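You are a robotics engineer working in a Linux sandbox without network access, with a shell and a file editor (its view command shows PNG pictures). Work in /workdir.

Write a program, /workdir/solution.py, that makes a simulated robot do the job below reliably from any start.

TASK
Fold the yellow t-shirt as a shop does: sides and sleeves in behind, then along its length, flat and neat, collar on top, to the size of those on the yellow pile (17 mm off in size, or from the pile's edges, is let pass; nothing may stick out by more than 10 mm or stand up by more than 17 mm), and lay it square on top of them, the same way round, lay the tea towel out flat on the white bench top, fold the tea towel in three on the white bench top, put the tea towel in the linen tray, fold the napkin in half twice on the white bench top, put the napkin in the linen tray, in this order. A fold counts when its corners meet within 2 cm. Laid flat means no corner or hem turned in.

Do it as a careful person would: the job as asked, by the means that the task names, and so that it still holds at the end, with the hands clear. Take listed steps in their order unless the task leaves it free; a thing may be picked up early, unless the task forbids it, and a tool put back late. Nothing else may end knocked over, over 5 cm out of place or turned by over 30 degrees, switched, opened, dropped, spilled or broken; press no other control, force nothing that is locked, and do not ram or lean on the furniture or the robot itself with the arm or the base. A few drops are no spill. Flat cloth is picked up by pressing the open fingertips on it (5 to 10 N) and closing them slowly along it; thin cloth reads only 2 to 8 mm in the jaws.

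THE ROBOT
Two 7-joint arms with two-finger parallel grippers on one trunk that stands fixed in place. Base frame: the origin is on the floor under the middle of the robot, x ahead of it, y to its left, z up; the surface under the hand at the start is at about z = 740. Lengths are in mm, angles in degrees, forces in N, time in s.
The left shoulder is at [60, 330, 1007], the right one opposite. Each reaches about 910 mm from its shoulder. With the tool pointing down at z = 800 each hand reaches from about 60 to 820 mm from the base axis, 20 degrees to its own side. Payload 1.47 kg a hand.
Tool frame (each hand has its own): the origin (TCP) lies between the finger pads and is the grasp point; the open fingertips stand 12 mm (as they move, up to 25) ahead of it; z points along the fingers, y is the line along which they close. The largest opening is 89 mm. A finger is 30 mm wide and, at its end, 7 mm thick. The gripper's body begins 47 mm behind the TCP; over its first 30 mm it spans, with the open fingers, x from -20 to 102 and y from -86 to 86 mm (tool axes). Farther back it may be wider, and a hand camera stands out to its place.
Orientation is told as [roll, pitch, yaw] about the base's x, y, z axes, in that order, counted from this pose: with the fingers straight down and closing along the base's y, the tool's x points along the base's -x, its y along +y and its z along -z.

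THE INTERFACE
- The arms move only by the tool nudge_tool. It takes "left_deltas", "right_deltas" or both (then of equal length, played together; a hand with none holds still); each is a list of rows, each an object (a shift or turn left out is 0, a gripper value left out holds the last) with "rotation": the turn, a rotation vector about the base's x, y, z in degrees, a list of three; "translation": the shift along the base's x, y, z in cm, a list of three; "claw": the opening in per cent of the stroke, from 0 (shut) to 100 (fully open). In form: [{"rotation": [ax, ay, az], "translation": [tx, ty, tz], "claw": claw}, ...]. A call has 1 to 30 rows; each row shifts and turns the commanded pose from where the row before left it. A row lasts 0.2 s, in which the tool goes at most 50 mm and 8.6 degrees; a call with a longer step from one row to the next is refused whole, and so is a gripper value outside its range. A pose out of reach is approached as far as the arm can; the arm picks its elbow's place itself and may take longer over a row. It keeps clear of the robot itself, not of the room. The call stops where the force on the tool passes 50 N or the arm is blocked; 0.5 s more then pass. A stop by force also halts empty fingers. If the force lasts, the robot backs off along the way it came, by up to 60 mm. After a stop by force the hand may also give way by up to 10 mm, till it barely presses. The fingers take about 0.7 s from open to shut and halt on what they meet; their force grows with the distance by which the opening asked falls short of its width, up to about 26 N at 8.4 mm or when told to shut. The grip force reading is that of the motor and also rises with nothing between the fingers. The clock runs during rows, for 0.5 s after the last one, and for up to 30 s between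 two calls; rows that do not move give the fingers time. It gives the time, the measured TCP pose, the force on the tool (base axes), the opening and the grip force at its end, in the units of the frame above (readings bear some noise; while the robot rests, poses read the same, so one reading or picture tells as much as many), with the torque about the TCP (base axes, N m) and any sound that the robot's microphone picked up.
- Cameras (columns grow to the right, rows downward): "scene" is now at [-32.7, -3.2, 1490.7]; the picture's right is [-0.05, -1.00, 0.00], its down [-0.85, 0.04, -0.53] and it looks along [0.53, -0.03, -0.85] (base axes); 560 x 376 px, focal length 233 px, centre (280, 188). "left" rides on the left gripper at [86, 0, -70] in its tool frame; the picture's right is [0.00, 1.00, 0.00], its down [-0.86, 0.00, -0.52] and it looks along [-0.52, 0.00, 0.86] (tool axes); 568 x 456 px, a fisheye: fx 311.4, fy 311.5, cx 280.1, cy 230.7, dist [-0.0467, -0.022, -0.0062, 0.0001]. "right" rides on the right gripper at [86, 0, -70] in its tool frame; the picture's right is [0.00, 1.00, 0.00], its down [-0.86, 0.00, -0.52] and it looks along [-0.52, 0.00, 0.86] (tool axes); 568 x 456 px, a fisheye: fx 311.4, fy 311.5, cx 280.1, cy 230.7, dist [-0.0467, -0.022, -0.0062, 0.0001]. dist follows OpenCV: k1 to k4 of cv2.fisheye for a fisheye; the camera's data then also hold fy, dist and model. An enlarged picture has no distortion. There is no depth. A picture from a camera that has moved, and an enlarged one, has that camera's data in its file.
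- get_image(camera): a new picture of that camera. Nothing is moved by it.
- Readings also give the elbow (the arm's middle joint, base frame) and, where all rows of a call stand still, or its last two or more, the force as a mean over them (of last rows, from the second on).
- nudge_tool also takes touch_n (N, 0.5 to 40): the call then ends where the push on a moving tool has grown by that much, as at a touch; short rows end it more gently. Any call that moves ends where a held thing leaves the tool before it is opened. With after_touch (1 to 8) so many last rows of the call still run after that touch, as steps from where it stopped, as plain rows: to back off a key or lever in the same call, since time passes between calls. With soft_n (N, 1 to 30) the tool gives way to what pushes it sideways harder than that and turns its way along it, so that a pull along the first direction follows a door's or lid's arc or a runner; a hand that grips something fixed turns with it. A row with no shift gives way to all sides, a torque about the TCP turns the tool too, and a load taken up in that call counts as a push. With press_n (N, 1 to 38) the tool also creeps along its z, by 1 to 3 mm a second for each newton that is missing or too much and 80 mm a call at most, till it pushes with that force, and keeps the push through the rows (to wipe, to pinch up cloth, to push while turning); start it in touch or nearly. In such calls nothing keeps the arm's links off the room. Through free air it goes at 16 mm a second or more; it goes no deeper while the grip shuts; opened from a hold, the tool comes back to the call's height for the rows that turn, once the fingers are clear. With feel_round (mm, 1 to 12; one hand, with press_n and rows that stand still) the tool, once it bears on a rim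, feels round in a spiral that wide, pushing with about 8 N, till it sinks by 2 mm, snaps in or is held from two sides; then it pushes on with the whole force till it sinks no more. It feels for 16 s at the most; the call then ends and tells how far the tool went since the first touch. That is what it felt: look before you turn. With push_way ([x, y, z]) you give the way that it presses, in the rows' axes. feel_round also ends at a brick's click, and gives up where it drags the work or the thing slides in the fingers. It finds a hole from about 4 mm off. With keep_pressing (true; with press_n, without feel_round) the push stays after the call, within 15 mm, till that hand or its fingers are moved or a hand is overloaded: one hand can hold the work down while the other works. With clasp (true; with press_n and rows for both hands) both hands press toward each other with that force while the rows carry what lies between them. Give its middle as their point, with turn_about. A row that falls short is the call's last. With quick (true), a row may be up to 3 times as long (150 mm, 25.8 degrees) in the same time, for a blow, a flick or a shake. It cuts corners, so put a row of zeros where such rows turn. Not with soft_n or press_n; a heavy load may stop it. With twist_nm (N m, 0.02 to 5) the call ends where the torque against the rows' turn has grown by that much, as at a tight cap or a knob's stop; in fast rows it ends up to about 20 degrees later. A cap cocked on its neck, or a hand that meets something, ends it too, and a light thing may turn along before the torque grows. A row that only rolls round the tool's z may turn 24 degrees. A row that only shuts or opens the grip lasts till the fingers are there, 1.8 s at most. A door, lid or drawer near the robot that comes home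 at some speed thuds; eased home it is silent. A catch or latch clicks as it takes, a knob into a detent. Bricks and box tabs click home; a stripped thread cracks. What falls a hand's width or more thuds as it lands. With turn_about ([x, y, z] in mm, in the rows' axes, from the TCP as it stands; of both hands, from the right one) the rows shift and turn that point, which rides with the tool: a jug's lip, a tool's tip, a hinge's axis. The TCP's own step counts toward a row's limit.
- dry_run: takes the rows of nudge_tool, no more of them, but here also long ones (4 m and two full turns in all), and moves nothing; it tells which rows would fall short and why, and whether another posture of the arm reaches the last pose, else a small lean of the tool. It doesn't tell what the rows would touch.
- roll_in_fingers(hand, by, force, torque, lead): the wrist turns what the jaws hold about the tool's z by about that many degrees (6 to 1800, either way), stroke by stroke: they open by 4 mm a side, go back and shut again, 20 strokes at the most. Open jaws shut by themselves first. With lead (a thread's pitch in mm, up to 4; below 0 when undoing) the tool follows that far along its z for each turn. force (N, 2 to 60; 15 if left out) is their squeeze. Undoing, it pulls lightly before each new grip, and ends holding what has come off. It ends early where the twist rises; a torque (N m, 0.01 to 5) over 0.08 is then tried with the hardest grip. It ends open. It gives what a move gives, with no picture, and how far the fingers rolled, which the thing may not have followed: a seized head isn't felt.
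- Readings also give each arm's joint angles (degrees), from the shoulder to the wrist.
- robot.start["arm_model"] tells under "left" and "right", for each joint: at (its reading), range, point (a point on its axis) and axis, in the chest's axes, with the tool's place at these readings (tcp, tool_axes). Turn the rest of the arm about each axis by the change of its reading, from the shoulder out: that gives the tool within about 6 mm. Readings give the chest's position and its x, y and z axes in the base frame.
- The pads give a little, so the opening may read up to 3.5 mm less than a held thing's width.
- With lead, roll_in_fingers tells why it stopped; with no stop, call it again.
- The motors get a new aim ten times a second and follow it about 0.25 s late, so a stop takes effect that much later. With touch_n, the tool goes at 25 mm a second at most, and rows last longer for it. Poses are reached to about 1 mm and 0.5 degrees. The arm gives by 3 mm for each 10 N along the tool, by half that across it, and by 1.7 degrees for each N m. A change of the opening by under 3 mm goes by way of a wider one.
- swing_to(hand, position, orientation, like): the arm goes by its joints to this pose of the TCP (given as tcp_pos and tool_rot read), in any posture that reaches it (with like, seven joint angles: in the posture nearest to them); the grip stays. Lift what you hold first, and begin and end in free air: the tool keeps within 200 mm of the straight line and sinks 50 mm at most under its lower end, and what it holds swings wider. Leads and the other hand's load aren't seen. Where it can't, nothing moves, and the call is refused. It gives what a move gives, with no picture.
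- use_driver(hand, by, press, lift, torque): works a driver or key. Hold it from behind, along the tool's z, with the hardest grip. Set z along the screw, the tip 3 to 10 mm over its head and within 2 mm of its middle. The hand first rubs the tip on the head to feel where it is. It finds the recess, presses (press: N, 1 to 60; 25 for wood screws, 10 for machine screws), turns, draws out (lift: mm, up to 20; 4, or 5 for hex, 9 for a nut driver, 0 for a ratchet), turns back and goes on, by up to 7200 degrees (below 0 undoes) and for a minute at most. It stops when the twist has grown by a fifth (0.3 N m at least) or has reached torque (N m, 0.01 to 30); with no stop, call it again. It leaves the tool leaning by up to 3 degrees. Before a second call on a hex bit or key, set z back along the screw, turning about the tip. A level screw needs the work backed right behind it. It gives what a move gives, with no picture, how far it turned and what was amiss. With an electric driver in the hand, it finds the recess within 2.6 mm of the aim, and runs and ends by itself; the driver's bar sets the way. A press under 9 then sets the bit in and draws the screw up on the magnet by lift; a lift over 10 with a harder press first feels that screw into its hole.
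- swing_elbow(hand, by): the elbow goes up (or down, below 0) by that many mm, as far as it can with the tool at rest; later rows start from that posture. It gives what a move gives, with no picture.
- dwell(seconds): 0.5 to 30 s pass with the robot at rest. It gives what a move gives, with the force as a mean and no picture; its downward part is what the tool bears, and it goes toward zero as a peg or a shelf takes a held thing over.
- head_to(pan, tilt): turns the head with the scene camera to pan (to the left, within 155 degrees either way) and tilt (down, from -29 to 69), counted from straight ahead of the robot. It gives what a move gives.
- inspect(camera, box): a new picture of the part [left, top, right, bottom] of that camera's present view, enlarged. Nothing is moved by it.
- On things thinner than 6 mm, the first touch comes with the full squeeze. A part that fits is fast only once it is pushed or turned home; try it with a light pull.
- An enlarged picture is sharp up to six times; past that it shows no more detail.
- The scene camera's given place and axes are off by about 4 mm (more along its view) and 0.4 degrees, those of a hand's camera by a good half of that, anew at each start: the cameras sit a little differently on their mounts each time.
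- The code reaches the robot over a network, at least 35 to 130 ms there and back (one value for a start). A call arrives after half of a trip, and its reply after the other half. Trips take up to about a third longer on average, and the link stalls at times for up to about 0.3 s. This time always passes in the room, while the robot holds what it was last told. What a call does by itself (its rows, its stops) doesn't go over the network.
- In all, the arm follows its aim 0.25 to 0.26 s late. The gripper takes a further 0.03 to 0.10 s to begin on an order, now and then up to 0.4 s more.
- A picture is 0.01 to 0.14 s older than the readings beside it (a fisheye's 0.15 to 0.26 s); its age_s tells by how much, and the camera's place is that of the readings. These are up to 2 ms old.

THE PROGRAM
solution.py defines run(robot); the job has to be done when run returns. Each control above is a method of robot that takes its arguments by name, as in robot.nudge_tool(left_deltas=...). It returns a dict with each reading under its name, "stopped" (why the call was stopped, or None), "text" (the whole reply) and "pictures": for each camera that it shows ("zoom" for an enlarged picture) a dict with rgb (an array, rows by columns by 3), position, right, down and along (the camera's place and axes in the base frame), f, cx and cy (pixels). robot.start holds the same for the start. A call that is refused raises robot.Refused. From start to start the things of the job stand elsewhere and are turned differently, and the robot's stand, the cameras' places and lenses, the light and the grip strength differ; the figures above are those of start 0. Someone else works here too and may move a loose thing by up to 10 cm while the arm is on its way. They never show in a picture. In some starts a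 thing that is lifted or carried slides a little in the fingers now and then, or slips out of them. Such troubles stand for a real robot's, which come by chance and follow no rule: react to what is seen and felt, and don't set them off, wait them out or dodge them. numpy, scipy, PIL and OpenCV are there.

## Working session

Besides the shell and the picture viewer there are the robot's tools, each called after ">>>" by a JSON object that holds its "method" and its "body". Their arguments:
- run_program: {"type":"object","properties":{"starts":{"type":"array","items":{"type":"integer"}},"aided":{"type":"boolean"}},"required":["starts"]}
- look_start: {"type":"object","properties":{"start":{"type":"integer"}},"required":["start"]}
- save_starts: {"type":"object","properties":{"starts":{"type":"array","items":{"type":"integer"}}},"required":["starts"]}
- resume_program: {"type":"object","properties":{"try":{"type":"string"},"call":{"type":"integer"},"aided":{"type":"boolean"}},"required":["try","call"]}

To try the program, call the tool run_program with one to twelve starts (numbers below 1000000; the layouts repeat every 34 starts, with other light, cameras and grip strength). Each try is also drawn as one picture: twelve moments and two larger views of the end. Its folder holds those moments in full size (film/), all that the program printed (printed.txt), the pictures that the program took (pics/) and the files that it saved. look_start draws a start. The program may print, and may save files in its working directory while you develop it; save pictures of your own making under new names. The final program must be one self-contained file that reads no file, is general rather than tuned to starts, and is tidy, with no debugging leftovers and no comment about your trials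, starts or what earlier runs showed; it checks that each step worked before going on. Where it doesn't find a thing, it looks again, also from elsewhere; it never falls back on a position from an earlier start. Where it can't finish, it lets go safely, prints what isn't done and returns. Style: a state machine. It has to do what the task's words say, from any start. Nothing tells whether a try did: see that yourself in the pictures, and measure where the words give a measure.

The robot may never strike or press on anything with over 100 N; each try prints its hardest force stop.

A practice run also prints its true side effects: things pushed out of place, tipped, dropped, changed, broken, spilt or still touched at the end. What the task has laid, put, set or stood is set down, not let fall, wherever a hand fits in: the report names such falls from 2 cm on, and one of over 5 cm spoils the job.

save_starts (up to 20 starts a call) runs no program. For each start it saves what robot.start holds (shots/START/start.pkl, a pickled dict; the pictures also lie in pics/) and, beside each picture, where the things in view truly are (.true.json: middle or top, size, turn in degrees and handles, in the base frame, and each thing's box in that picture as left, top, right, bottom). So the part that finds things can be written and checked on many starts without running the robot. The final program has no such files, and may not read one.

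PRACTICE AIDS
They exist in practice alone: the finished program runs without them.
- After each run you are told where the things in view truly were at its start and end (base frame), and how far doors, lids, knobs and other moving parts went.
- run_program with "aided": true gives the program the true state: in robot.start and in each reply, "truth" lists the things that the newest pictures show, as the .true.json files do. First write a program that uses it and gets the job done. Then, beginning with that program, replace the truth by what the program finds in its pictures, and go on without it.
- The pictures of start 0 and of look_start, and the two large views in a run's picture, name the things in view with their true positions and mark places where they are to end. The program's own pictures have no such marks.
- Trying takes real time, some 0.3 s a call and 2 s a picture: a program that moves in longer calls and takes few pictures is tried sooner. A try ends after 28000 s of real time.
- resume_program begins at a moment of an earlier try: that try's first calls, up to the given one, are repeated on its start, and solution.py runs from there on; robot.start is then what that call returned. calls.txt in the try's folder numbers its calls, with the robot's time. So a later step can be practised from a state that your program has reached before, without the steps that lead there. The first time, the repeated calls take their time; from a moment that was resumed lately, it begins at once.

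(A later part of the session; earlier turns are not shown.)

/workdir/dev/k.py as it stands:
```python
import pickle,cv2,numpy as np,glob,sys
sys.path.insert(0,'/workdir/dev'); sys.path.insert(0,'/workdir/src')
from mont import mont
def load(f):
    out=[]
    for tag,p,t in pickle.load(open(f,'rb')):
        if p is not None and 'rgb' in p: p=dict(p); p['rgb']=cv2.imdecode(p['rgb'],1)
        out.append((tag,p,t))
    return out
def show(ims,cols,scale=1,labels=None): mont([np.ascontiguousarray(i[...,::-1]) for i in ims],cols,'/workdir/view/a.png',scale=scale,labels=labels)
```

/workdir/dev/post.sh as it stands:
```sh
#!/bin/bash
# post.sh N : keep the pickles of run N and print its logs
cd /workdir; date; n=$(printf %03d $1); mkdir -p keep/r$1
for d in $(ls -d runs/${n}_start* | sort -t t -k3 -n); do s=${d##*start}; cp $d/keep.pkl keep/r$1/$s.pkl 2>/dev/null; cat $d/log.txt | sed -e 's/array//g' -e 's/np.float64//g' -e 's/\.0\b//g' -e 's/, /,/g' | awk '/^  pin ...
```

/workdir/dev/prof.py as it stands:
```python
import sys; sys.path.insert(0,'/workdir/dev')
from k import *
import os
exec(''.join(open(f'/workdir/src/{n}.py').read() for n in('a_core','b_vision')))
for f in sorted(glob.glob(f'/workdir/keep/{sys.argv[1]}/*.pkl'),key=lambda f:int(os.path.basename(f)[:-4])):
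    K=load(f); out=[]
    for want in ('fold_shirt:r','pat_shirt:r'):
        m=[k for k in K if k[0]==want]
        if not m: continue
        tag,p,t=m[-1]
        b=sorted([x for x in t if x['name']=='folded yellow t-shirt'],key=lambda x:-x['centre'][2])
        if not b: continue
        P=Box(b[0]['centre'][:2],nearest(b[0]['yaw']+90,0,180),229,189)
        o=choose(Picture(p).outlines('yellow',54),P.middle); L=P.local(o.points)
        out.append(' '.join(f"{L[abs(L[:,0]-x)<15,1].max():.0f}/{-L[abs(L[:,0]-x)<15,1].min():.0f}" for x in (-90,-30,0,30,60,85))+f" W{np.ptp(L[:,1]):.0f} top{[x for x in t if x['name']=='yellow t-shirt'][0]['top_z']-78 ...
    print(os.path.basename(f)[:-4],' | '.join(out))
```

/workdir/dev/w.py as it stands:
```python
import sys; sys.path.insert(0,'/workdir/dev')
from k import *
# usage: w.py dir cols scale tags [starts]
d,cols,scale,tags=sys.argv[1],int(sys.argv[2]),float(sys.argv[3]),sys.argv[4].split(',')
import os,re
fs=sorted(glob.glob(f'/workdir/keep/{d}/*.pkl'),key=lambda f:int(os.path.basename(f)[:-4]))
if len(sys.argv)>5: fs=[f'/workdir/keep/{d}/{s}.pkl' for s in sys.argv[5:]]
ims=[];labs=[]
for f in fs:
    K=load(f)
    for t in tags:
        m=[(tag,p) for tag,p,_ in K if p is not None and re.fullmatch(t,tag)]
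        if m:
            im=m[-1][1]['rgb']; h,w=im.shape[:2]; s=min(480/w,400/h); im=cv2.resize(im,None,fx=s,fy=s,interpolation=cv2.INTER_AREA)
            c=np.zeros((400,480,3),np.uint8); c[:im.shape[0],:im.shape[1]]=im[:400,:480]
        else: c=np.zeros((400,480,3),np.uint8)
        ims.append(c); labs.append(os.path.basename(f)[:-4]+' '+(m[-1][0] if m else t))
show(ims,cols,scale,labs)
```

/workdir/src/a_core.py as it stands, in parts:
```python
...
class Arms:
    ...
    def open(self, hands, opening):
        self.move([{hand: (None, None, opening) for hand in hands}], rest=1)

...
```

>>> {"method": "run_program", "body": {"starts": [0,2,3,5,8,10,12,15,19,22,29,33], "aided": true}}

```text
start 0: the program ran to its end; ended at 691 s after 369 calls; force stops 1, the hardest at 50 N; side effects: none; picture: runs/041_start0/film.png
truly, at the start (base frame, mm): yellow t-shirt middle [456.0, 120.0, 742.0], its own corners (two of the hem, then the upper outer ends) [[225.0, 287.0, 742.0], [225.0, -46.0, 742.0], [571.0, -132.0, 743.0], [571.0, 372.0, 743.0]], the middle of its top edge [659.0, 120.0, 742.0], 100% lying open; tea towel middle [357.0, 483.0, 758.0], its own corners [[300.0, 550.0, 741.0], [388.0, 618.0, 752.0], [407.0, 367.0, 741.0], [280.0, 355.0, 741.0]], 28% lying open; white bench top top [565.0, 120.0, 740.0], turned 90.0 degrees; tray top [602.0, 702.0, 745.0], turned -95.0 degrees; napkin middle [387.0, -344.0, 740.0], its own corners [[219.0, -254.0, 740.0], [298.0, -513.0, 740.0], [555.0, -432.0, 740.0], [478.0, -177.0, 740.0]], 100% lying open; linen tray middle [602.0, 702.0, 755.0], turned -95.0 degrees; folded yellow t-shirt middle [632.0, -317.0, 771.0], turned -88.0 degrees; folded yellow t-shirt middle [637.0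, -310.0, 750.0], turned -91.0 degrees
truly, at the end (base frame, mm): yellow t-shirt middle [637.0, -322.0, 797.0], its own corners (two of the hem, then the upper outer ends) [[726.0, -265.0, 793.0], [710.0, -380.0, 789.0], [692.0, -302.0, 798.0], [682.0, -329.0, 787.0]], the middle of its top edge [753.0, -317.0, 783.0], 28% lying open; tea towel middle [612.0, 701.0, 749.0], its own corners [[527.0, 563.0, 748.0], [543.0, 858.0, 746.0], [679.0, 850.0, 750.0], [688.0, 567.0, 761.0]], 37% lying open; white bench top top [565.0, 120.0, 740.0], turned 90.0 degrees; tray top [603.0, 705.0, 745.0], turned -95.0 degrees; napkin middle [594.0, 671.0, 751.0], its own corners [[633.0, 730.0, 751.0], [638.0, 701.0, 749.0], [634.0, 732.0, 748.0], [634.0, 714.0, 748.0]], 13% lying open; folded yellow t-shirt middle [656.0, -315.0, 771.0], turned -88.0 degrees; linen tray middle [603.0, 705.0, 755.0], turned -95.0 degrees; folded yellow t-shirt middle [654.0, -313.0, 750.0], turned -92.0 degrees
All steps are done.
Not neat: the napkin's folds have shifted.

start 2: the program ran to its end; ended at 622 s after 344 calls; force stops 0; side effects: none; picture: runs/041_start2/film.png
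truly, at the start (base frame, mm): yellow t-shirt middle [456.0, 70.0, 742.0], its own corners (two of the hem, then the upper outer ends) [[224.0, 237.0, 742.0], [225.0, -96.0, 742.0], [571.0, -182.0, 743.0], [571.0, 323.0, 743.0]], the middle of its top edge [659.0, 70.0, 742.0], 100% lying open; tea towel middle [357.0, 433.0, 758.0], its own corners [[300.0, 500.0, 741.0], [387.0, 568.0, 752.0], [407.0, 317.0, 741.0], [280.0, 305.0, 741.0]], 28% lying open; white bench top top [565.0, 70.0, 740.0], turned 90.0 degrees; tray top [704.0, 574.0, 745.0], turned -97.0 degrees; napkin middle [363.0, -372.0, 740.0], its own corners [[196.0, -280.0, 740.0], [271.0, -539.0, 740.0], [530.0, -464.0, 740.0], [455.0, -205.0, 740.0]], 100% lying open; linen tray middle [704.0, 574.0, 755.0], turned -97.0 degrees; folded yellow t-shirt middle [754.0, -271.0, 771.0], turned -101.0 degrees; folded yellow t-shirt middle [761.0, -266.0, 750.0], turned -104.0 degrees
truly, at the end (base frame, mm): yellow t-shirt middle [744.0, -264.0, 796.0], its own corners (two of the hem, then the upper outer ends) [[849.0, -223.0, 789.0], [827.0, -317.0, 788.0], [817.0, -238.0, 803.0], [789.0, -291.0, 806.0]], the middle of its top edge [853.0, -289.0, 783.0], 27% lying open; tea towel middle [723.0, 580.0, 749.0], its own corners [[650.0, 434.0, 747.0], [669.0, 725.0, 746.0], [809.0, 726.0, 757.0], [786.0, 443.0, 749.0]], 36% lying open; white bench top top [565.0, 70.0, 740.0], turned 90.0 degrees; tray top [706.0, 580.0, 745.0], turned -98.0 degrees; napkin middle [698.0, 550.0, 754.0], its own corners [[762.0, 583.0, 756.0], [763.0, 590.0, 754.0], [771.0, 605.0, 755.0], [743.0, 603.0, 748.0]], 21% lying open; linen tray middle [706.0, 580.0, 755.0], turned -98.0 degrees
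All steps are done.

start 3: the program ran to its end; ended at 669 s after 361 calls; force stops 0; side effects: none; picture: runs/041_start3/film.png
truly, at the start (base frame, mm): yellow t-shirt middle [456.0, 20.0, 742.0], its own corners (two of the hem, then the upper outer ends) [[224.0, 187.0, 742.0], [225.0, -146.0, 742.0], [571.0, -232.0, 743.0], [571.0, 273.0, 743.0]], the middle of its top edge [659.0, 20.0, 742.0], 100% lying open; tea towel middle [357.0, 383.0, 758.0], its own corners [[300.0, 450.0, 741.0], [387.0, 518.0, 752.0], [407.0, 267.0, 741.0], [280.0, 255.0, 741.0]], 28% lying open; white bench top top [565.0, 20.0, 740.0], turned 90.0 degrees; tray top [746.0, 478.0, 745.0], turned 84.0 degrees; napkin middle [367.0, -411.0, 740.0], its own corners [[239.0, -269.0, 740.0], [226.0, -539.0, 740.0], [495.0, -552.0, 740.0], [509.0, -283.0, 740.0]], 100% lying open; folded yellow t-shirt middle [645.0, -354.0, 771.0], turned -90.0 degrees; folded yellow t-shirt middle [651.0, -348.0, 750.0], turned -93.0 degrees
truly, at the end (base frame, mm): yellow t-shirt middle [639.0, -351.0, 795.0], its own corners (two of the hem, then the upper outer ends) [[721.0, -323.0, 786.0], [719.0, -395.0, 793.0], [697.0, -305.0, 800.0], [706.0, -371.0, 788.0]], the middle of its top edge [756.0, -366.0, 783.0], 27% lying open; tea towel middle [736.0, 542.0, 753.0], its own corners [[644.0, 407.0, 747.0], [721.0, 646.0, 750.0], [842.0, 635.0, 747.0], [609.0, 583.0, 746.0]], 37% lying open; white bench top top [565.0, 20.0, 740.0], turned 90.0 degrees; tray top [745.0, 476.0, 745.0], turned 85.0 degrees; napkin middle [718.0, 518.0, 758.0], its own corners [[785.0, 560.0, 780.0], [787.0, 568.0, 771.0], [786.0, 559.0, 760.0], [780.0, 559.0, 755.0]], 21%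 lying open; folded yellow t-shirt middle [653.0, -353.0, 771.0], turned -91.0 degrees; folded yellow t-shirt middle [659.0, -349.0, 750.0], turned -93.0 degrees; linen tray middle [745.0, 476.0, 755.0], turned 85.0 degrees
Trying to put the tray back: the tray is not back in its place.
All steps are done.
Not neat: the tea towel hangs over the tray's rim.
Not neat: the tea towel's folds have shifted.

start 5: the program ran to its end; ended at 772 s after 421 calls; force stops 1, the hardest at 50 N; side effects: the physics blew up; ew napkin is still touched; pressed on wally+ with the arm or base; pressed on show rail with the arm or base; pressed on table with the arm or base; picture: runs/041_start5/film.png
truly, at the start (base frame, mm): yellow t-shirt middle [456.0, 20.0, 742.0], its own corners (two of the hem, then the upper outer ends) [[224.0, 187.0, 742.0], [225.0, -146.0, 742.0], [571.0, -232.0, 743.0], [571.0, 273.0, 743.0]], the middle of its top edge [659.0, 20.0, 742.0], 100% lying open; tea towel middle [357.0, 383.0, 758.0], its own corners [[300.0, 450.0, 741.0], [387.0, 518.0, 752.0], [407.0, 267.0, 741.0], [280.0, 255.0, 741.0]], 28% lying open; white bench top top [565.0, 20.0, 740.0], turned 90.0 degrees; tray top [640.0, 499.0, 745.0], turned 96.0 degrees; napkin middle [375.0, -413.0, 740.0], its own corners [[243.0, -275.0, 740.0], [238.0, -545.0, 740.0], [508.0, -550.0, 740.0], [513.0, -280.0, 740.0]], 100% lying open; linen tray middle [640.0, 499.0, 755.0], turned 96.0 degrees; folded yellow t-shirt middle [794.0, -233.0, 771.0], turned -95.0 degrees
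Trying to lay the tea towel out flat: the tea towel's second corner was not caught.
Trying to lay the tea towel out flat: the tea towel's second corner was not caught.
Trying to lay the tea towel out flat: the tea towel's second corner was not caught.
Trying to lay the tea towel out flat: the tea towel's second corner was not caught.
Trying to lay the tea towel out flat: the tea towel does not lie flat.
Trying to lay the tea towel out flat: the tea towel's second corner was not caught.
Stopped: stopped in row 1: the simulation cannot go on; the commanded pose is now the measured one.
Not done: lay the tea towel out flat; fold the tea towel in three; draw the tray near; put the tea towel in the tray; put the napkin in the tray.

start 8: the program ran to its end; ended at 613 s after 336 calls; force stops 0; side effects: none; picture: runs/041_start8/film.png
truly, at the start (base frame, mm): yellow t-shirt middle [456.0, 20.0, 742.0], its own corners (two of the hem, then the upper outer ends) [[225.0, 187.0, 742.0], [225.0, -146.0, 742.0], [571.0, -232.0, 743.0], [571.0, 272.0, 743.0]], the middle of its top edge [659.0, 20.0, 742.0], 100% lying open; tea towel middle [357.0, 383.0, 758.0], its own corners [[300.0, 450.0, 741.0], [388.0, 518.0, 752.0], [407.0, 267.0, 741.0], [280.0, 255.0, 741.0]], 28% lying open; white bench top top [565.0, 20.0, 740.0], turned 90.0 degrees; tray top [697.0, 553.0, 745.0], turned 104.0 degrees; napkin middle [368.0, -408.0, 740.0], its own corners [[250.0, -258.0, 740.0], [218.0, -526.0, 740.0], [486.0, -558.0, 740.0], [518.0, -290.0, 740.0]], 100% lying open; folded yellow t-shirt middle [650.0, -355.0, 771.0], turned -87.0 degrees; folded yellow t-shirt middle [656.0, -348.0, 750.0], turned -89.0 degrees
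truly, at the end (base frame, mm): yellow t-shirt middle [648.0, -354.0, 795.0], its own corners (two of the hem, then the upper outer ends) [[738.0, -296.0, 789.0], [741.0, -407.0, 789.0], [694.0, -296.0, 805.0], [696.0, -380.0, 793.0]], the middle of its top edge [765.0, -353.0, 783.0], 29% lying open; tea towel middle [700.0, 556.0, 749.0], its own corners [[690.0, 391.0, 746.0], [589.0, 669.0, 746.0], [724.0, 718.0, 753.0], [816.0, 451.0, 746.0]], 35% lying open; white bench top top [565.0, 20.0, 740.0], turned 90.0 degrees; tray top [697.0, 556.0, 745.0], turned 104.0 degrees; napkin middle [699.0, 517.0, 754.0], its own corners [[741.0, 580.0, 759.0], [737.0, 582.0, 757.0], [742.0, 588.0, 763.0], [690.0, 554.0, 748.0]], 20% lying open; folded yellow t-shirt middle [663.0, -352.0, 771.0], turned -86.0 degrees; linen tray middle [697.0, 556.0, 755.0], turned 104.0 degrees; folded yellow t-shirt middle [669.0, -348.0, 750.0], turned -89.0 degrees
All steps are done.

start 10: the program ran to its end; ended at 654 s after 357 calls; force stops 0; side effects: none; picture: runs/041_start10/film.png
truly, at the start (base frame, mm): yellow t-shirt middle [456.0, 70.0, 742.0], its own corners (two of the hem, then the upper outer ends) [[224.0, 237.0, 742.0], [225.0, -96.0, 742.0], [571.0, -182.0, 743.0], [571.0, 323.0, 743.0]], the middle of its top edge [659.0, 70.0, 742.0], 100% lying open; tea towel middle [357.0, 433.0, 758.0], its own corners [[300.0, 500.0, 741.0], [387.0, 568.0, 752.0], [407.0, 317.0, 741.0], [280.0, 305.0, 741.0]], 28% lying open; white bench top top [565.0, 70.0, 740.0], turned 90.0 degrees; tray top [679.0, 525.0, 745.0], turned -21.0 degrees; napkin middle [334.0, -362.0, 740.0], its own corners [[187.0, -241.0, 740.0], [213.0, -509.0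, 740.0], [482.0, -483.0, 740.0], [455.0, -214.0, 740.0]], 100% lying open; linen tray middle [679.0, 525.0, 755.0], turned -21.0 degrees
truly, at the end (base frame, mm): yellow t-shirt middle [701.0, -308.0, 796.0], its own corners (two of the hem, then the upper outer ends) [[767.0, -272.0, 789.0], [797.0, -362.0, 785.0], [751.0, -248.0, 806.0], [764.0, -323.0, 791.0]], the middle of its top edge [816.0, -285.0, 783.0], 28% lying open; tea towel middle [646.0, 508.0, 753.0], its own corners [[743.0, 410.0, 768.0], [492.0, 507.0, 746.0], [527.0, 595.0, 747.0], [809.0, 569.0, 746.0]], 36% lying open; white bench top top [565.0, 70.0, 740.0], turned 90.0 degrees; tray top [680.0, 525.0, 745.0], turned -22.0 degrees; napkin middle [695.0, 500.0, 764.0], its own corners [[652.0, 579.0, 758.0], [662.0, 575.0, 756.0], [655.0, 570.0, 761.0], [656.0, 570.0, 761.0]], 22% lying open; linen tray middle [680.0, 525.0, 755.0], turned -22.0 degrees; folded yellow t-shirt middle [709.0, -306.0, 771.0], turned -80.0 degrees; folded yellow t-shirt middle [708.0, -304.0, 750.0], turned -83.0 degrees
All steps are done.
Not neat: the tea towel hangs over the tray's rim.
Not neat: the tea towel's folds have shifted.

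start 12: the program ran to its end; ended at 657 s after 353 calls; force stops 0; side effects: none; picture: runs/041_start12/film.png
truly, at the start (base frame, mm): yellow t-shirt middle [456.0, 70.0, 742.0], its own corners (two of the hem, then the upper outer ends) [[224.0, 237.0, 742.0], [225.0, -96.0, 742.0], [571.0, -182.0, 743.0], [571.0, 323.0, 743.0]], the middle of its top edge [659.0, 70.0, 742.0], 100% lying open; tea towel middle [357.0, 433.0, 758.0], its own corners [[300.0, 500.0, 741.0], [387.0, 568.0, 752.0], [407.0, 317.0, 741.0], [280.0, 305.0, 741.0]], 28% lying open; white bench top top [565.0, 70.0, 740.0], turned 90.0 degrees; tray top [727.0, 635.0, 745.0], turned -5.0 degrees; napkin middle [365.0, -383.0, 740.0], its own corners [[220.0, -259.0, 740.0], [241.0, -528.0, 740.0], [510.0, -507.0, 740.0], [489.0, -238.0, 740.0]], 100% lying open; folded yellow t-shirt middle [730.0, -322.0, 771.0], turned -56.0 degrees; linen tray middle [727.0, 635.0, 755.0], turned -5.0 degrees; folded yellow t-shirt middle [731.0, -314.0, 750.0], turned -59.0 degrees
truly, at the end (base frame, mm): yellow t-shirt middle [718.0, -312.0, 794.0], its own corners (two of the hem, then the upper outer ends) [[740.0, -182.0, 750.0], [802.0, -319.0, 786.0], [773.0, -285.0, 796.0], [770.0, -310.0, 787.0]], the middle of its top edge [820.0, -245.0, 783.0], 32% lying open; tea towel middle [731.0, 663.0, 750.0], its own corners [[850.0, 557.0, 746.0], [568.0, 641.0, 746.0], [604.0, 741.0, 777.0], [880.0, 697.0, 748.0]], 32% lying open; white bench top top [565.0, 70.0, 740.0], turned 90.0 degrees; tray top [729.0, 634.0, 745.0], turned -5.0 degrees; napkin middle [766.0, 623.0, 752.0], its own corners [[710.0, 675.0, 751.0], [705.0, 682.0, 751.0], [705.0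, 688.0, 751.0], [712.0, 688.0, 751.0]], 23% lying open; linen tray middle [729.0, 634.0, 755.0], turned -5.0 degrees; folded yellow t-shirt middle [735.0, -322.0, 771.0], turned -58.0 degrees; folded yellow t-shirt middle [726.0, -317.0, 750.0], turned -62.0 degrees
All steps are done.
Not neat: the tea towel hangs over the tray's rim.

start 15: the program ran to its end; ended at 637 s after 352 calls; force stops 0; side effects: none; picture: runs/041_start15/film.png
truly, at the start (base frame, mm): yellow t-shirt middle [456.0, 20.0, 742.0], its own corners (two of the hem, then the upper outer ends) [[225.0, 187.0, 742.0], [225.0, -146.0, 742.0], [571.0, -232.0, 743.0], [571.0, 272.0, 743.0]], the middle of its top edge [659.0, 20.0, 742.0], 100% lying open; tea towel middle [357.0, 383.0, 758.0], its own corners [[300.0, 450.0, 741.0], [388.0, 518.0, 752.0], [407.0, 267.0, 741.0], [280.0, 255.0, 741.0]], 28% lying open; white bench top top [565.0, 20.0, 740.0], turned 90.0 degrees; tray top [649.0, 594.0, 745.0], turned -178.0 degrees; napkin middle [399.0, -421.0, 740.0], its own corners [[250.0, -301.0, 740.0], [279.0, -570.0, 740.0], [548.0, -541.0, 740.0], [519.0, -272.0, 740.0]], 100% lying open; linen tray middle [649.0, 594.0, 755.0], turned -178.0 degrees
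truly, at the end (base frame, mm): yellow t-shirt middle [772.0, -310.0, 798.0], its own corners (two of the hem, then the upper outer ends) [[827.0, -218.0, 788.0], [862.0, -313.0, 790.0], [832.0, -278.0, 799.0], [815.0, -303.0, 786.0]], the middle of its top edge [880.0, -269.0, 783.0], 27% lying open; tea towel middle [609.0, 562.0, 756.0], its own corners [[603.0, 417.0, 742.0], [502.0, 497.0, 746.0], [480.0, 619.0, 771.0], [730.0, 691.0, 754.0]], 40% lying open; white bench top top [565.0, 20.0, 740.0], turned 90.0 degrees; tray top [649.0, 597.0, 745.0], turned -179.0 degrees; napkin middle [667.0, 580.0, 762.0], its own corners [[595.0, 630.0, 755.0], [602.0, 629.0, 753.0], [602.0, 628.0, 753.0], [605.0, 627.0, 750.0]], 21% lying open; linen tray middle [649.0, 597.0, 755.0], turned -179.0 degrees; folded yellow t-shirt middle [778.0, -304.0, 771.0], turned -63.0 degrees
All steps are done.
Not neat: the tea towel hangs over the tray's rim.
Not neat: the tea towel's folds have shifted.

start 19: the program ran to its end; ended at 617 s after 346 calls; force stops 0; side effects: none; picture: runs/041_start19/film.png
truly, at the start (base frame, mm): yellow t-shirt middle [456.0, -80.0, 742.0], its own corners (two of the hem, then the upper outer ends) [[225.0, 87.0, 742.0], [225.0, -246.0, 742.0], [571.0, -332.0, 743.0], [571.0, 173.0, 743.0]], the middle of its top edge [659.0, -80.0, 742.0], 100% lying open; tea towel middle [357.0, 283.0, 758.0], its own corners [[300.0, 350.0, 741.0], [387.0, 418.0, 752.0], [407.0, 167.0, 741.0], [280.0, 155.0, 741.0]], 28% lying open; white bench top top [565.0, -80.0, 740.0], turned 90.0 degrees; tray top [731.0, 451.0, 745.0], turned 163.0 degrees; napkin middle [342.0, -500.0, 740.0], its own corners [[194.0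, -380.0, 740.0], [222.0, -648.0, 740.0], [490.0, -620.0, 740.0], [463.0, -352.0, 740.0]], 100% lying open; folded yellow t-shirt middle [711.0, -428.0, 771.0], turned -86.0 degrees
truly, at the end (base frame, mm): yellow t-shirt middle [700.0, -425.0, 794.0], its own corners (two of the hem, then the upper outer ends) [[786.0, -385.0, 787.0], [783.0, -473.0, 786.0], [750.0, -363.0, 798.0], [754.0, -457.0, 790.0]], the middle of its top edge [821.0, -417.0, 783.0], 29% lying open; tea towel middle [739.0, 465.0, 749.0], its own corners [[873.0, 369.0, 749.0], [589.0, 436.0, 746.0], [602.0, 557.0, 746.0], [879.0, 509.0, 748.0]], 36% lying open; white bench top top [565.0, -80.0, 740.0], turned 90.0 degrees; tray top [734.0, 454.0, 745.0], turned 163.0 degrees; napkin middle [776.0, 438.0, 754.0], its own corners [[759.0, 489.0, 754.0], [755.0, 497.0, 755.0], [720.0, 510.0, 751.0], [722.0, 500.0, 749.0]], 21% lying open; folded yellow t-shirt middle [709.0, -428.0, 771.0], turned -86.0 degrees; folded yellow t-shirt middle [706.0, -423.0, 750.0], turned -89.0 degrees; linen tray middle [734.0, 454.0, 755.0], turned 163.0 degrees
All steps are done.

start 22: the program ran to its end; ended at 619 s after 344 calls; force stops 0; side effects: none; picture: runs/041_start22/film.png
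truly, at the start (base frame, mm): yellow t-shirt middle [456.0, -80.0, 742.0], its own corners (two of the hem, then the upper outer ends) [[225.0, 87.0, 742.0], [225.0, -246.0, 742.0], [571.0, -332.0, 743.0], [571.0, 173.0, 743.0]], the middle of its top edge [659.0, -80.0, 742.0], 100% lying open; tea towel middle [357.0, 283.0, 758.0], its own corners [[300.0, 350.0, 741.0], [387.0, 418.0, 752.0], [407.0, 167.0, 741.0], [280.0, 155.0, 741.0]], 28% lying open; white bench top top [565.0, -80.0, 740.0], turned 90.0 degrees; tray top [706.0, 478.0, 745.0], turned 80.0 degrees; napkin middle [379.0, -545.0, 740.0], its own corners [[278.0, -383.0, 740.0], [218.0, -646.0, 740.0], [481.0, -707.0, 740.0], [541.0, -443.0, 740.0]], 100% lying open
truly, at the end (base frame, mm): yellow t-shirt middle [677.0, -477.0, 795.0], its own corners (two of the hem, then the upper outer ends) [[759.0, -402.0, 794.0], [768.0, -499.0, 786.0], [721.0, -421.0, 798.0], [725.0, -462.0, 787.0]], the middle of its top edge [793.0, -467.0, 783.0], 28% lying open; tea towel middle [721.0, 466.0, 749.0], its own corners [[645.0, 322.0, 746.0], [665.0, 610.0, 746.0], [805.0, 613.0, 754.0], [786.0, 334.0, 766.0]], 36% lying open; white bench top top [565.0, -80.0, 740.0], turned 90.0 degrees; tray top [710.0, 474.0, 745.0], turned 80.0 degrees; napkin middle [701.0, 443.0, 754.0], its own corners [[768.0, 484.0, 756.0], [767.0, 497.0, 755.0], [771.0, 498.0, 756.0], [744.0, 495.0, 748.0]], 22% lying open; folded yellow t-shirt middle [701.0, -467.0, 771.0], turned -79.0 degrees; folded yellow t-shirt middle [697.0, -465.0, 750.0], turned -83.0 degrees; linen tray middle [710.0, 474.0, 755.0], turned 80.0 degrees
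All steps are done.

start 29: the program ran to its end; ended at 654 s after 367 calls; force stops 0; side effects: none; picture: runs/041_start29/film.png
truly, at the start (base frame, mm): yellow t-shirt middle [456.0, 70.0, 742.0], its own corners (two of the hem, then the upper outer ends) [[225.0, 237.0, 742.0], [225.0, -96.0, 742.0], [571.0, -182.0, 743.0], [571.0, 322.0, 743.0]], the middle of its top edge [659.0, 70.0, 742.0], 100% lying open; tea towel middle [357.0, 433.0, 758.0], its own corners [[300.0, 500.0, 741.0], [388.0, 568.0, 752.0], [407.0, 317.0, 741.0], [280.0, 305.0, 741.0]], 28% lying open; white bench top top [565.0, 70.0, 740.0], turned 90.0 degrees; tray top [774.0, 616.0, 745.0], turned -75.0 degrees; napkin middle [385.0, -369.0, 740.0], its own corners [[231.0, -256.0, 740.0], [272.0, -523.0, 740.0], [539.0, -482.0, 740.0], [498.0, -215.0, 740.0]], 100% lying open; folded yellow t-shirt middle [653.0, -318.0, 771.0], turned -84.0 degrees; folded yellow t-shirt middle [658.0, -311.0, 750.0], turned -87.0 degrees; linen tray middle [774.0, 616.0, 755.0], turned -75.0 degrees
truly, at the end (base frame, mm): yellow t-shirt middle [648.0, -316.0, 796.0], its own corners (two of the hem, then the upper outer ends) [[734.0, -260.0, 787.0], [736.0, -359.0, 786.0], [701.0, -262.0, 802.0], [689.0, -324.0, 786.0]], the middle of its top edge [768.0, -312.0, 783.0], 27% lying open; tea towel middle [778.0, 619.0, 749.0], its own corners [[771.0, 458.0, 748.0], [687.0, 738.0, 746.0], [809.0, 775.0, 766.0], [864.0, 503.0, 750.0]], 34% lying open; white bench top top [565.0, 70.0, 740.0], turned 90.0 degrees; tray top [776.0, 617.0, 745.0], turned -76.0 degrees; napkin middle [379.0, -539.0, 745.0], its own corners [[290.0, -468.0, 740.0], [266.0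, -491.0, 740.0], [456.0, -617.0, 740.0], [451.0, -582.0, 740.0]], 30% lying open; folded yellow t-shirt middle [670.0, -316.0, 771.0], turned -85.0 degrees; folded yellow t-shirt middle [675.0, -312.0, 750.0], turned -88.0 degrees; linen tray middle [776.0, 617.0, 755.0], turned -76.0 degrees
Trying to fold the napkin in half again: the napkin does not stick out over the bench's edge.
Trying to fold the napkin in half again: the napkin does not stick out over the bench's edge.
Trying to fold the napkin in half again: the napkin does not stick out over the bench's edge.
Not done: fold the napkin in half again; put the napkin in the tray.

start 33: the program ran to its end; ended at 651 s after 358 calls; force stops 0; side effects: none; picture: runs/041_start33/film.png
truly, at the start (base frame, mm): yellow t-shirt middle [456.0, -30.0, 742.0], its own corners (two of the hem, then the upper outer ends) [[225.0, 137.0, 742.0], [225.0, -196.0, 742.0], [571.0, -282.0, 743.0], [571.0, 222.0, 743.0]], the middle of its top edge [659.0, -30.0, 742.0], 100% lying open; tea towel middle [357.0, 333.0, 758.0], its own corners [[300.0, 400.0, 741.0], [388.0, 468.0, 752.0], [407.0, 217.0, 741.0], [280.0, 205.0, 741.0]], 28% lying open; white bench top top [565.0, -30.0, 740.0], turned 90.0 degrees; tray top [698.0, 517.0, 745.0], turned -14.0 degrees; napkin middle [376.0, -459.0, 740.0], its own corners [[264.0, -305.0, 740.0], [222.0, -571.0, 740.0], [488.0, -613.0, 740.0], [530.0, -347.0, 740.0]], 100% lying open; linen tray middle [698.0, 517.0, 755.0], turned -14.0 degrees
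truly, at the end (base frame, mm): yellow t-shirt middle [633.0, -453.0, 796.0], its own corners (two of the hem, then the upper outer ends) [[707.0, -405.0, 783.0], [729.0, -473.0, 785.0], [679.0, -392.0, 804.0], [696.0, -472.0, 793.0]], the middle of its top edge [745.0, -423.0, 783.0], 28% lying open; tea towel middle [671.0, 494.0, 753.0], its own corners [[789.0, 413.0, 762.0], [521.0, 462.0, 746.0], [542.0, 577.0, 761.0], [826.0, 585.0, 746.0]], 37% lying open; white bench top top [565.0, -30.0, 740.0], turned 90.0 degrees; tray top [700.0, 519.0, 745.0], turned -14.0 degrees; napkin middle [723.0, 497.0, 764.0], its own corners [[662.0, 561.0, 753.0], [667.0, 557.0, 755.0], [676.0, 555.0, 752.0], [679.0, 561.0, 748.0]], 22% lying open; folded yellow t-shirt middle [649.0, -454.0, 771.0], turned -76.0 degrees; folded yellow t-shirt middle [653.0, -448.0, 750.0], turned -78.0 degrees; linen tray middle [700.0, 519.0, 755.0], turned -14.0 degrees
All steps are done.
Not neat: the tea towel hangs over the tray's rim.
Not neat: the tea towel's folds have shifted.
```

```bash
cd /workdir; dev/post.sh 41 > view/r41.txt; head -1 view/r41.txt; sed -e 's/\[[0-9]*\/[0-9]*\] //' view/r41.txt | grep -a "^L \|EXC\|STOP\|SHORT\|pat_shirt" | cut -c1-130; python3 dev/prof.py r41
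```

```text
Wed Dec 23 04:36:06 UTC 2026
L 0 pat_deep=8 wad=7.5 rub_speed=60
  STOP fetch_pile nudge_tool stopped in row 5 (right hand): the force on the tool passed its limit at 50 N (the readings are from 
  pat_shirt 227x187 [[-118,84],[-112,-90],[100,-80],[93,87]] top 38
  SHORT fold_towel far as the arm can: row 1 (row 1: joint 1,5 at its end (1 is at the shoulder); short by 21 mm and 1 degrees) ri
L 2 side_fold=80 side_taper={1: 3.9,-1: 3} pat_deep=14 rub_speed=60
  pat_shirt 221x182 [[-117,-85],[90,-84],[77,94],[-119,75]] top 40
L 3 side_fold=80.5 pat_deep=20 wad=7.5 rub_speed=28
  pat_shirt 233x180 [[-115,79],[-114,-82],[100,-88],[96,87]] top 39
  STOP stow_towel nudge_tool stopped in row 20 (right hand): the held thing left the tool; the commanded pose is now the measured 
L 5 pat_deep=14 rub_speed=130
  pat_shirt 220x186 [[-110,-89],[87,-78],[84,88],[-116,91]] top 46
  STOP spread_towel nudge_tool stopped in row 10 (right hand): the force on the tool passed its limit at 50 N (the readings are fr
L 8 side_fold=80 side_taper={1: 3.9,-1: 3} pat_deep=8 wad=7.5 rub_speed=130
  pat_shirt 229x191 [[-114,86],[-112,-90],[94,-96],[85,91]] top 40
L 10 side_fold=80.5 pat_deep=14 rub_speed=28
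  pat_shirt 228x186 [[-117,81],[-111,-85],[106,-67],[86,94]] top 37
L 12 pat_deep=20 wad=7.5 rub_speed=60
  pat_shirt 231x195 [[-110,95],[-113,-99],[101,-75],[79,119]] top 38
L 15 side_fold=80 side_taper={1: 3.9,-1: 3} pat_deep=14 rub_speed=28
  pat_shirt 223x181 [[-112,80],[-115,-81],[102,-83],[84,90]] top 43
L 19 side_fold=80.5 pat_deep=8 wad=7.5 rub_speed=130
  pat_shirt 237x196 [[-110,91],[-118,-81],[102,-85],[95,95]] top 33
L 22 pat_deep=14 rub_speed=60
  pat_shirt 223x180 [[-118,90],[-120,-85],[95,-87],[83,94]] top 36
L 29 side_fold=80 side_taper={1: 3.9,-1: 3} pat_deep=20 wad=7.5 rub_speed=130
  pat_shirt 225x173 [[-118,85],[-114,-84],[87,-87],[91,82]] top 40
L 33 side_fold=80.5 pat_deep=14 rub_speed=28
  pat_shirt 229x183 [[-120,82],[-112,-80],[102,-80],[84,101]] top 36
0 87/96 92/95 98/100 102/101 103/102 98/94 W204 top39 | 86/94 92/96 94/99 95/98 94/96 88/88 W193 top38
2 86/89 89/94 94/99 96/102 99/103 98/97 W202 top40 | 86/88 89/93 91/94 92/94 94/91 94/86 W188 top40
3 84/86 94/91 100/94 106/97 107/98 107/96 W205 top38 | 86/85 93/89 94/90 94/90 93/87 96/89 W186 top39
5 93/88 103/86 108/98 112/102 113/99 111/86 W214 top43 | 95/85 101/85 102/90 100/88 97/84 93/79 W192 top46
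8 92/89 91/90 97/93 105/96 105/97 105/96 W203 top40 | 90/90 90/91 95/94 96/95 101/96 101/95 W197 top40
10 81/89 92/97 95/102 98/105 99/103 98/89 W204 top37 | 82/89 92/96 93/98 91/96 92/91 92/85 W191 top37
12 92/107 103/104 106/104 112/104 114/104 107/101 W222 top39 | 97/101 99/99 100/97 104/96 108/91 106/84 W209 top38
15 83/88 89/91 92/95 97/98 97/96 96/94 W195 top43 | 80/90 85/94 88/97 88/97 88/94 86/90 W186 top43
19 93/86 100/89 106/93 111/98 111/98 111/85 W210 top39 | 95/83 101/89 103/93 103/96 104/98 105/86 W202 top33
22 91/86 96/91 100/93 102/94 103/95 101/94 W198 top35 | 91/87 93/91 94/91 93/89 93/88 94/89 W185 top36
29 86/88 91/90 95/95 100/100 101/90 98/88 W200 top37 | 88/86 90/88 91/87 91/84 91/82 88/83 W179 top40
33 91/82 98/81 104/84 109/85 109/89 107/82 W198 top36 | 93/79 100/80 102/83 101/83 102/83 103/80 W186 top36
```

```bash
cd /workdir; sed -e 's/\[[0-9]*\/[0-9]*\] //' view/r41.txt | awk '/^L /{print $1,$2; on=0} /return_pile/{on=1} /return_tray/{on=0} on' | grep -av "fetch_tray\|guard\|>>\|return_pile\|stow_n" | awk '/^L 5/{s=1} /^L 8/{s=0} !s || n++<5' | cut -c1-135
```

```text
L 0
  spread_t (590,92) -3.2deg 439x290 1 13 p(l2.7 r2.2)
  SHORT fold_towel far as the arm can: row 1 (row 1: joint 1,5 at its end (1 is at the shoulder); short by 21 mm and 1 degrees) right_t
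  fold_t (438,103) -2.5deg 144x299 [[-69,-144],[-69,147],[50,151],[72,-138]] top 20
     pinched [[-62,-148],[-69,146],[48,147],[52,-129]] 38 [3.8,3.8]
     laid [[-59,-150],[-71,148],[60,148],[59,-134]] 49 [3,3.3]
  stow_t (670,72) -0.1deg 210x349 [[-60,-148],[-68,148],[69,150],[99,-131]] top 33
  fetch_n (334,-139) 0.4deg 259x252 [6,-8] [269,245,241,267] p(l0.2 r0) p(l2.1 r0) p(r1.6 )
  halve_n (330,-192) 1.0deg 258x85 gaps [19,35] [[-135,-39],[-100,-34],[136,-19],[121,-31]] top 16
    slid [[-129,-16],[-107,-26],[136,-20],[118,-22]]
   brink (294,-584) -1.0deg 258x69 over 22 [[-127,-36],[-107,-40],[135,-25],[117,-29]]
  quarter_n (373,-586) -0.1deg 123x71 SPREAD 30 [[61,-29],[36,-35],[65,-26],[44,-31]] top 22
   brink (227,-595) 0.5deg 123x67 over 22 [[62,-29],[36,-36],[66,-28],[45,-33]]
L 2
  spread_t (599,65) -1.4deg 437x288 1 15 p(l2.4 r2.4)
  fold_t (465,64) -3.0deg 148x299 [[-59,-150],[-71,139],[52,151],[77,-129]] top 22
     pinched [[-55,-151],[-65,141],[51,152],[54,-121]] 34 [6.5,5.2]
     laid [[-39,-159],[-64,132],[60,151],[57,-124]] 47 [3.3,2.8]
  stow_t (700,57) -0.3deg 208x346 [[-39,-157],[-57,134],[82,153],[95,-130]] top 29
  fetch_n (340,-270) 2.1deg 266x266 [-1,-1] [269,270,270,269] p(l1.2 r2.1)
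  halve_n (338,-328) 0.1deg 266x110 gaps [4,13] [[-132,-48],[-136,-50],[134,-59],[136,-47]] top 12
    slid [[-129,-47],[-135,-50],[134,-47],[131,-16]]
   brink (289,-592) 1.4deg 266x110 over 30 [[-123,-46],[-130,-49],[139,-57],[137,-27]]
  quarter_n (364,-591) 2.9deg 126x109 SPREAD 30 [[47,-46],[55,-47],[68,-57],[63,-27]] top 18
   brink (225,-596) 1.9deg 126x107 over 25 [[48,-47],[54,-51],[67,-58],[62,-29]]
L 3
  spread_t (598,62) 0.7deg 439x290 1 19 p(l2.2 r6.4)
  fold_t (451,52) 0.9deg 149x295 [[-63,-145],[-62,146],[67,140],[40,-117]] top 37
  STOP stow_towel nudge_tool stopped in row 20 (right hand): the held thing left the tool; the commanded pose is now the measured one p
     pinched [[-64,-145],[-64,147],[54,140],[37,-93]] 33 [3.1,6]
     laid [[-41,-154],[-64,140],[62,142],[-151,22]] 46 [3.1,1.8]
  stow_t (676,61) 0.5deg 210x350 [[-41,-156],[-68,137],[76,144],[-148,18]] top 44
  fetch_n (340,-152) 1.0deg 269x268 [0,0] [270,270,266,269] p(l2.2 r2)
  halve_n (344,-210) 1.8deg 267x110 gaps [0,1] [[-138,-53],[-138,-53],[132,-56],[131,-56]] top 6
    slid [[-135,-53],[-135,-53],[134,-56],[133,-54]]
   brink (303,-596) 0.0deg 267x110 over 20 [[-135,-51],[-136,-51],[133,-53],[133,-52]]
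  quarter_n (385,-596) -0.9deg 133x109 SPREAD 14 [[64,-44],[66,-50],[54,-51],[52,-50]] top 18
   brink (230,-596) 0.4deg 133x104 over 26 [[64,-43],[65,-49],[54,-50],[52,-49]]
L 5
  spread_t 32 0.6 p(r2.3 ) p(l2 )
  spread_t 56 0.6 p(r2.1 ) p(l2.4 )
  spread_t 45 0.5 p(r4.1 ) p(l2.5 )
  spread_t 31 0.6 p(r6.4 ) p(l6.7 ) p(l2.5 )
L 8
  spread_t (598,61) -0.5deg 437x288 1 12 p(l2.5 r6.7)
  fold_t (456,56) -1.7deg 145x296 [[-58,-150],[-66,143],[59,146],[60,-135]] top 26
     pinched [[-64,-150],[-66,144],[48,144],[50,-129]] 27 [5.9,5.7]
     laid [[-50,-156],[-65,140],[60,146],[57,-128]] 40 [3.1,2.9]
  stow_t (678,60) -0.1deg 206x344 [[-45,-159],[-72,135],[71,149],[91,-132]] top 31
  fetch_n (335,-160) 0.0deg 271x271 [0,-1] [270,270,270,270] p(l2.1 r2.2)
  halve_n (337,-212) 1.5deg 271x112 gaps [1,2] [[-135,-57],[-137,-56],[133,-60],[134,-59]] top 6
    slid [[-125,-33],[-130,-35],[134,-53],[111,12]]
   brink (307,-597) -4.0deg 271x113 over 16 [[-132,-40],[-138,-41],[127,-50],[105,13]]
  quarter_n (386,-601) 1.4deg 121x114 SPREAD 72 [[53,-45],[61,-43],[56,-57],[28,9]] top 31
   brink (227,-597) 1.6deg 121x109 over 21 [[48,-45],[57,-44],[57,-56],[35,8]]
L 10
  spread_t (597,64) -0.4deg 437x290 1 14 p(l5.2 r2.4)
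  fold_t (456,67) 0.7deg 148x304 [[-59,-153],[-66,139],[44,155],[75,-125]] top 24
     pinched [[-67,-151],[-64,142],[39,157],[48,-115]] 24 [6,1.9]
     laid [[-109,-86],[-42,168],[57,157],[62,-116]] 47 [3.4,1.9]
  stow_t (677,60) 0.2deg 211x351 [[-104,-86],[-42,169],[72,158],[92,-118]] top 49
  fetch_n (337,-273) -0.5deg 270x269 [0,0] [270,269,270,270] p(l2.1 r1.7)
  halve_n (339,-332) 0.8deg 267x113 gaps [3,9] [[-137,-54],[-134,-53],[136,-50],[133,-58]] top 2
    slid [[-137,-53],[-134,-53],[136,-50],[133,-58]]
   brink (299,-594) -0.5deg 267x112 over 23 [[-136,-54],[-134,-53],[136,-51],[133,-58]]
  quarter_n (375,-596) -0.6deg 135x113 SPREAD 13 [[71,-51],[66,-51],[63,-51],[59,-57]] top 17
   brink (228,-596) 1.8deg 135x108 over 27 [[70,-51],[65,-52],[63,-50],[60,-56]]
L 12
  spread_t (599,63) -1.3deg 438x291 1 12 p(l2.6 r2.5)
  fold_t (450,65) -1.0deg 146x295 [[-76,-140],[-68,151],[70,142],[65,-137]] top 17
     pinched [[-67,-145],[-64,150],[55,137],[49,-119]] 26 [12,4.3] p(l10 )
     pinched [[-73,-142],[-46,153],[51,135],[48,-121]] 30 [10,3.2]
     laid [[-62,-136],[-27,156],[61,138],[59,-121]] 40 [5.9,3.2]
  stow_t (674,63) 0.4deg 208x346 [[-67,-121],[-1,166],[100,135],[74,-141]] top 49
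  fetch_n (337,-271) 2.2deg 268x267 [-1,0] [270,270,269,270] p(l1.5 r1.8)
  halve_n (338,-332) 2.1deg 265x108 gaps [3,8] [[-137,-40],[-138,-48],[131,-55],[133,-52]] top 11
    slid [[-138,-39],[-140,-48],[130,-54],[130,-49]]
   brink (291,-595) -0.4deg 265x109 over 29 [[-131,-39],[-133,-48],[134,-54],[134,-49]]
  quarter_n (361,-595) 0.1deg 129x108 SPREAD 13 [[64,-40],[68,-48],[69,-52],[64,-50]] top 16
   brink (227,-595) 1.3deg 129x106 over 25 [[62,-41],[67,-49],[68,-52],[63,-51]]
L 15
  spread_t (595,59) 1.1deg 437x289 1 12 p(l2.4 r2.6)
  fold_t (456,56) -0.0deg 149x299 [[-59,-149],[-69,140],[54,153],[81,-128]] top 22
     pinched [[-63,-149],[-69,138],[53,155],[50,-112]] 25 [3.1,4.4]
     laid [[-164,72],[-60,147],[63,154],[62,-113]] 45 [3.1,4.4]
  stow_t (673,58) -0.3deg 209x348 [[-161,71],[-62,146],[76,153],[83,-121]] top 45
  fetch_n (339,-269) 2.9deg 269x269 [0,1] [269,269,270,270] p(l2.3 r1.7)
  halve_n (343,-331) 0.2deg 267x112 gaps [5,6] [[-141,-49],[-137,-52],[133,-52],[129,-57]] top 5
    slid [[-139,-50],[-135,-53],[135,-51],[131,-56]]
   brink (297,-597) -0.1deg 267x112 over 24 [[-137,-48],[-135,-50],[134,-51],[131,-55]]
  quarter_n (375,-598) -0.8deg 131x113 SPREAD 16 [[69,-48],[64,-49],[59,-48],[54,-55]] top 19
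   brink (231,-595) 0.3deg 131x111 over 23 [[69,-48],[65,-50],[60,-49],[55,-54]]
L 19
  spread_t (597,61) 0.3deg 439x289 1 12 p(l2.3 r2.7)
  fold_t (453,64) 2.1deg 149x305 [[-59,-152],[-59,140],[42,158],[75,-124]] top 21
     pinched [[-53,-154],[-59,138],[42,157],[53,-117]] 35 [4.1,3]
     laid [[-41,-160],[-60,133],[54,156],[61,-117]] 48 [3.2,3]
  stow_t (682,65) -0.0deg 208x347 [[-41,-158],[-55,133],[64,155],[96,-125]] top 27
  fetch_n (335,-271) 0.1deg 271x271 [0,0] [270,270,270,270] p(l1.4 r1.6)
  halve_n (337,-331) 0.2deg 271x114 gaps [2,5] [[-137,-55],[-136,-53],[134,-54],[133,-59]] top 5
    slid [[-126,-14],[-128,-23],[133,-38],[128,-21]]
   brink (300,-585) -1.4deg 271x108 over 22 [[-118,-23],[-118,-38],[139,-48],[136,-37]]
  quarter_n (373,-587) 3.5deg 128x109 SPREAD 39 [[35,-29],[42,-41],[68,-51],[62,-40]] top 32
   brink (233,-595) 0.4deg 128x105 over 18 [[27,-32],[36,-39],[65,-49],[61,-38]]
L 22
  spread_t (594,60) -0.9deg 439x288 1 12 p(l2.8 r2.5)
  fold_t (455,63) -2.3deg 150x299 [[-60,-149],[-67,139],[53,152],[79,-130]] top 21
     pinched [[-56,-149],[-63,140],[50,152],[53,-120]] 36 [5.3,3.3]
     laid [[-44,-157],[-65,132],[59,152],[59,-120]] 47 [3,3.3]
  stow_t (684,59) 0.0deg 208x347 [[-39,-161],[-64,126],[74,152],[99,-126]] top 31
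  fetch_n (335,-270) 0.3deg 265x265 [0,-1] [270,270,270,270] p(l1.7 r2.1)
  halve_n (331,-327) -0.2deg 263x110 gaps [3,9] [[-130,-53],[-133,-54],[137,-58],[139,-49]] top 11
    slid [[-124,-47],[-132,-48],[136,-50],[134,-23]]
   brink (298,-591) -0.7deg 263x112 over 21 [[-124,-54],[-135,-55],[135,-60],[133,-30]]
  quarter_n (367,-593) -2.2deg 128x109 SPREAD 29 [[60,-51],[70,-51],[71,-58],[65,-29]] top 16
   brink (228,-596) 0.7deg 128x105 over 23 [[58,-51],[67,-51],[68,-58],[63,-30]]
L 29
  spread_t (581,79) -1.8deg 441x290 1 12 p(l2.4 r2.8)
  fold_t (432,74) -2.2deg 146x293 [[-49,-143],[-49,148],[66,144],[55,-142]] top 28
     pinched [[-47,-146],[-46,151],[52,140],[47,-131]] 27 [6.3,5.8]
     laid [[-41,-152],[-48,142],[61,141],[57,-131]] 34 [2,3.1]
  stow_t (671,58) 0.4deg 211x350 [[-45,-151],[-52,141],[76,143],[57,-133]] top 28
  fetch_n (334,-126) -0.3deg 267x267 [1,1] [270,270,270,270] p(l1.4 r2.1)
  halve_n (334,-183) 1.6deg 264x104 gaps [2,2] [[-133,-51],[-133,-49],[136,-55],[136,-53]] top 12
    slid [[-44,127],[-68,104],[122,-22],[117,13]]
   brink (300,-595) 39.1deg 264x205 over -9 [[72,104],[39,102],[107,-116],[125,-86]]
  quarter_n (300,-595) 39.1deg 264x205 SPREAD 228 [[72,104],[39,102],[107,-116],[125,-86]] top 35
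   brink (299,-594) 39.0deg 264x205 over -8 [[72,104],[39,101],[108,-116],[126,-86]]
  quarter_n (299,-594) 39.0deg 264x205 SPREAD 228 [[72,104],[39,101],[108,-116],[126,-86]] top 35
   brink (300,-594) 39.3deg 264x205 over -9 [[72,104],[39,101],[107,-116],[125,-86]]
  quarter_n (300,-594) 39.3deg 264x205 SPREAD 228 [[72,104],[39,101],[107,-116],[125,-86]] top 35
L 33
  spread_t (581,79) -1.9deg 441x291 1 11 p(l2.3 r2.8)
  fold_t (441,82) -2.9deg 149x305 [[-61,-153],[-67,139],[59,155],[83,-132]] top 21
     pinched [[-68,-150],[-65,142],[52,154],[48,-121]] 25 [3.1,2.3]
     laid [[-86,-110],[-53,166],[61,154],[63,-123]] 52 [3.1,2.3]
  stow_t (672,61) 0.1deg 211x350 [[-81,-109],[-53,166],[81,154],[92,-126]] top 52
  fetch_n (336,-282) 0.4deg 269x269 [0,0] [269,270,270,270] p(l2 r1.6)
  halve_n (337,-339) 0.5deg 269x115 gaps [4,9] [[-138,-56],[-135,-54],[135,-54],[131,-63]] top 9
    slid [[-137,-54],[-133,-52],[136,-51],[133,-60]]
   brink (304,-591) 1.0deg 269x116 over 19 [[-139,-55],[-137,-53],[133,-52],[129,-61]]
  quarter_n (387,-591) 0.2deg 134x116 SPREAD 23 [[69,-50],[62,-51],[53,-52],[49,-61]] top 18
   brink (230,-596) 0.6deg 134x114 over 26 [[68,-49],[62,-50],[53,-51],[49,-60]]
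```

```bash
cd /workdir; python3 dev/w.py r41 6 0.6 'pat_shirt:r' ; cp view/a.png view/b.png;  python3 dev/w.py r41 6 0.6 'stow_towel:l'; python3 -c "
from PIL import Image
a,b=Image.open('view/b.png'),Image.open('view/a.png'); c=Image.new('RGB',(a.width,a.height+b.height)); c.paste(a,(0,0)); c.paste(b,(0,a.height)); c.save('view/a.png')"
```

```text
(no output)
```

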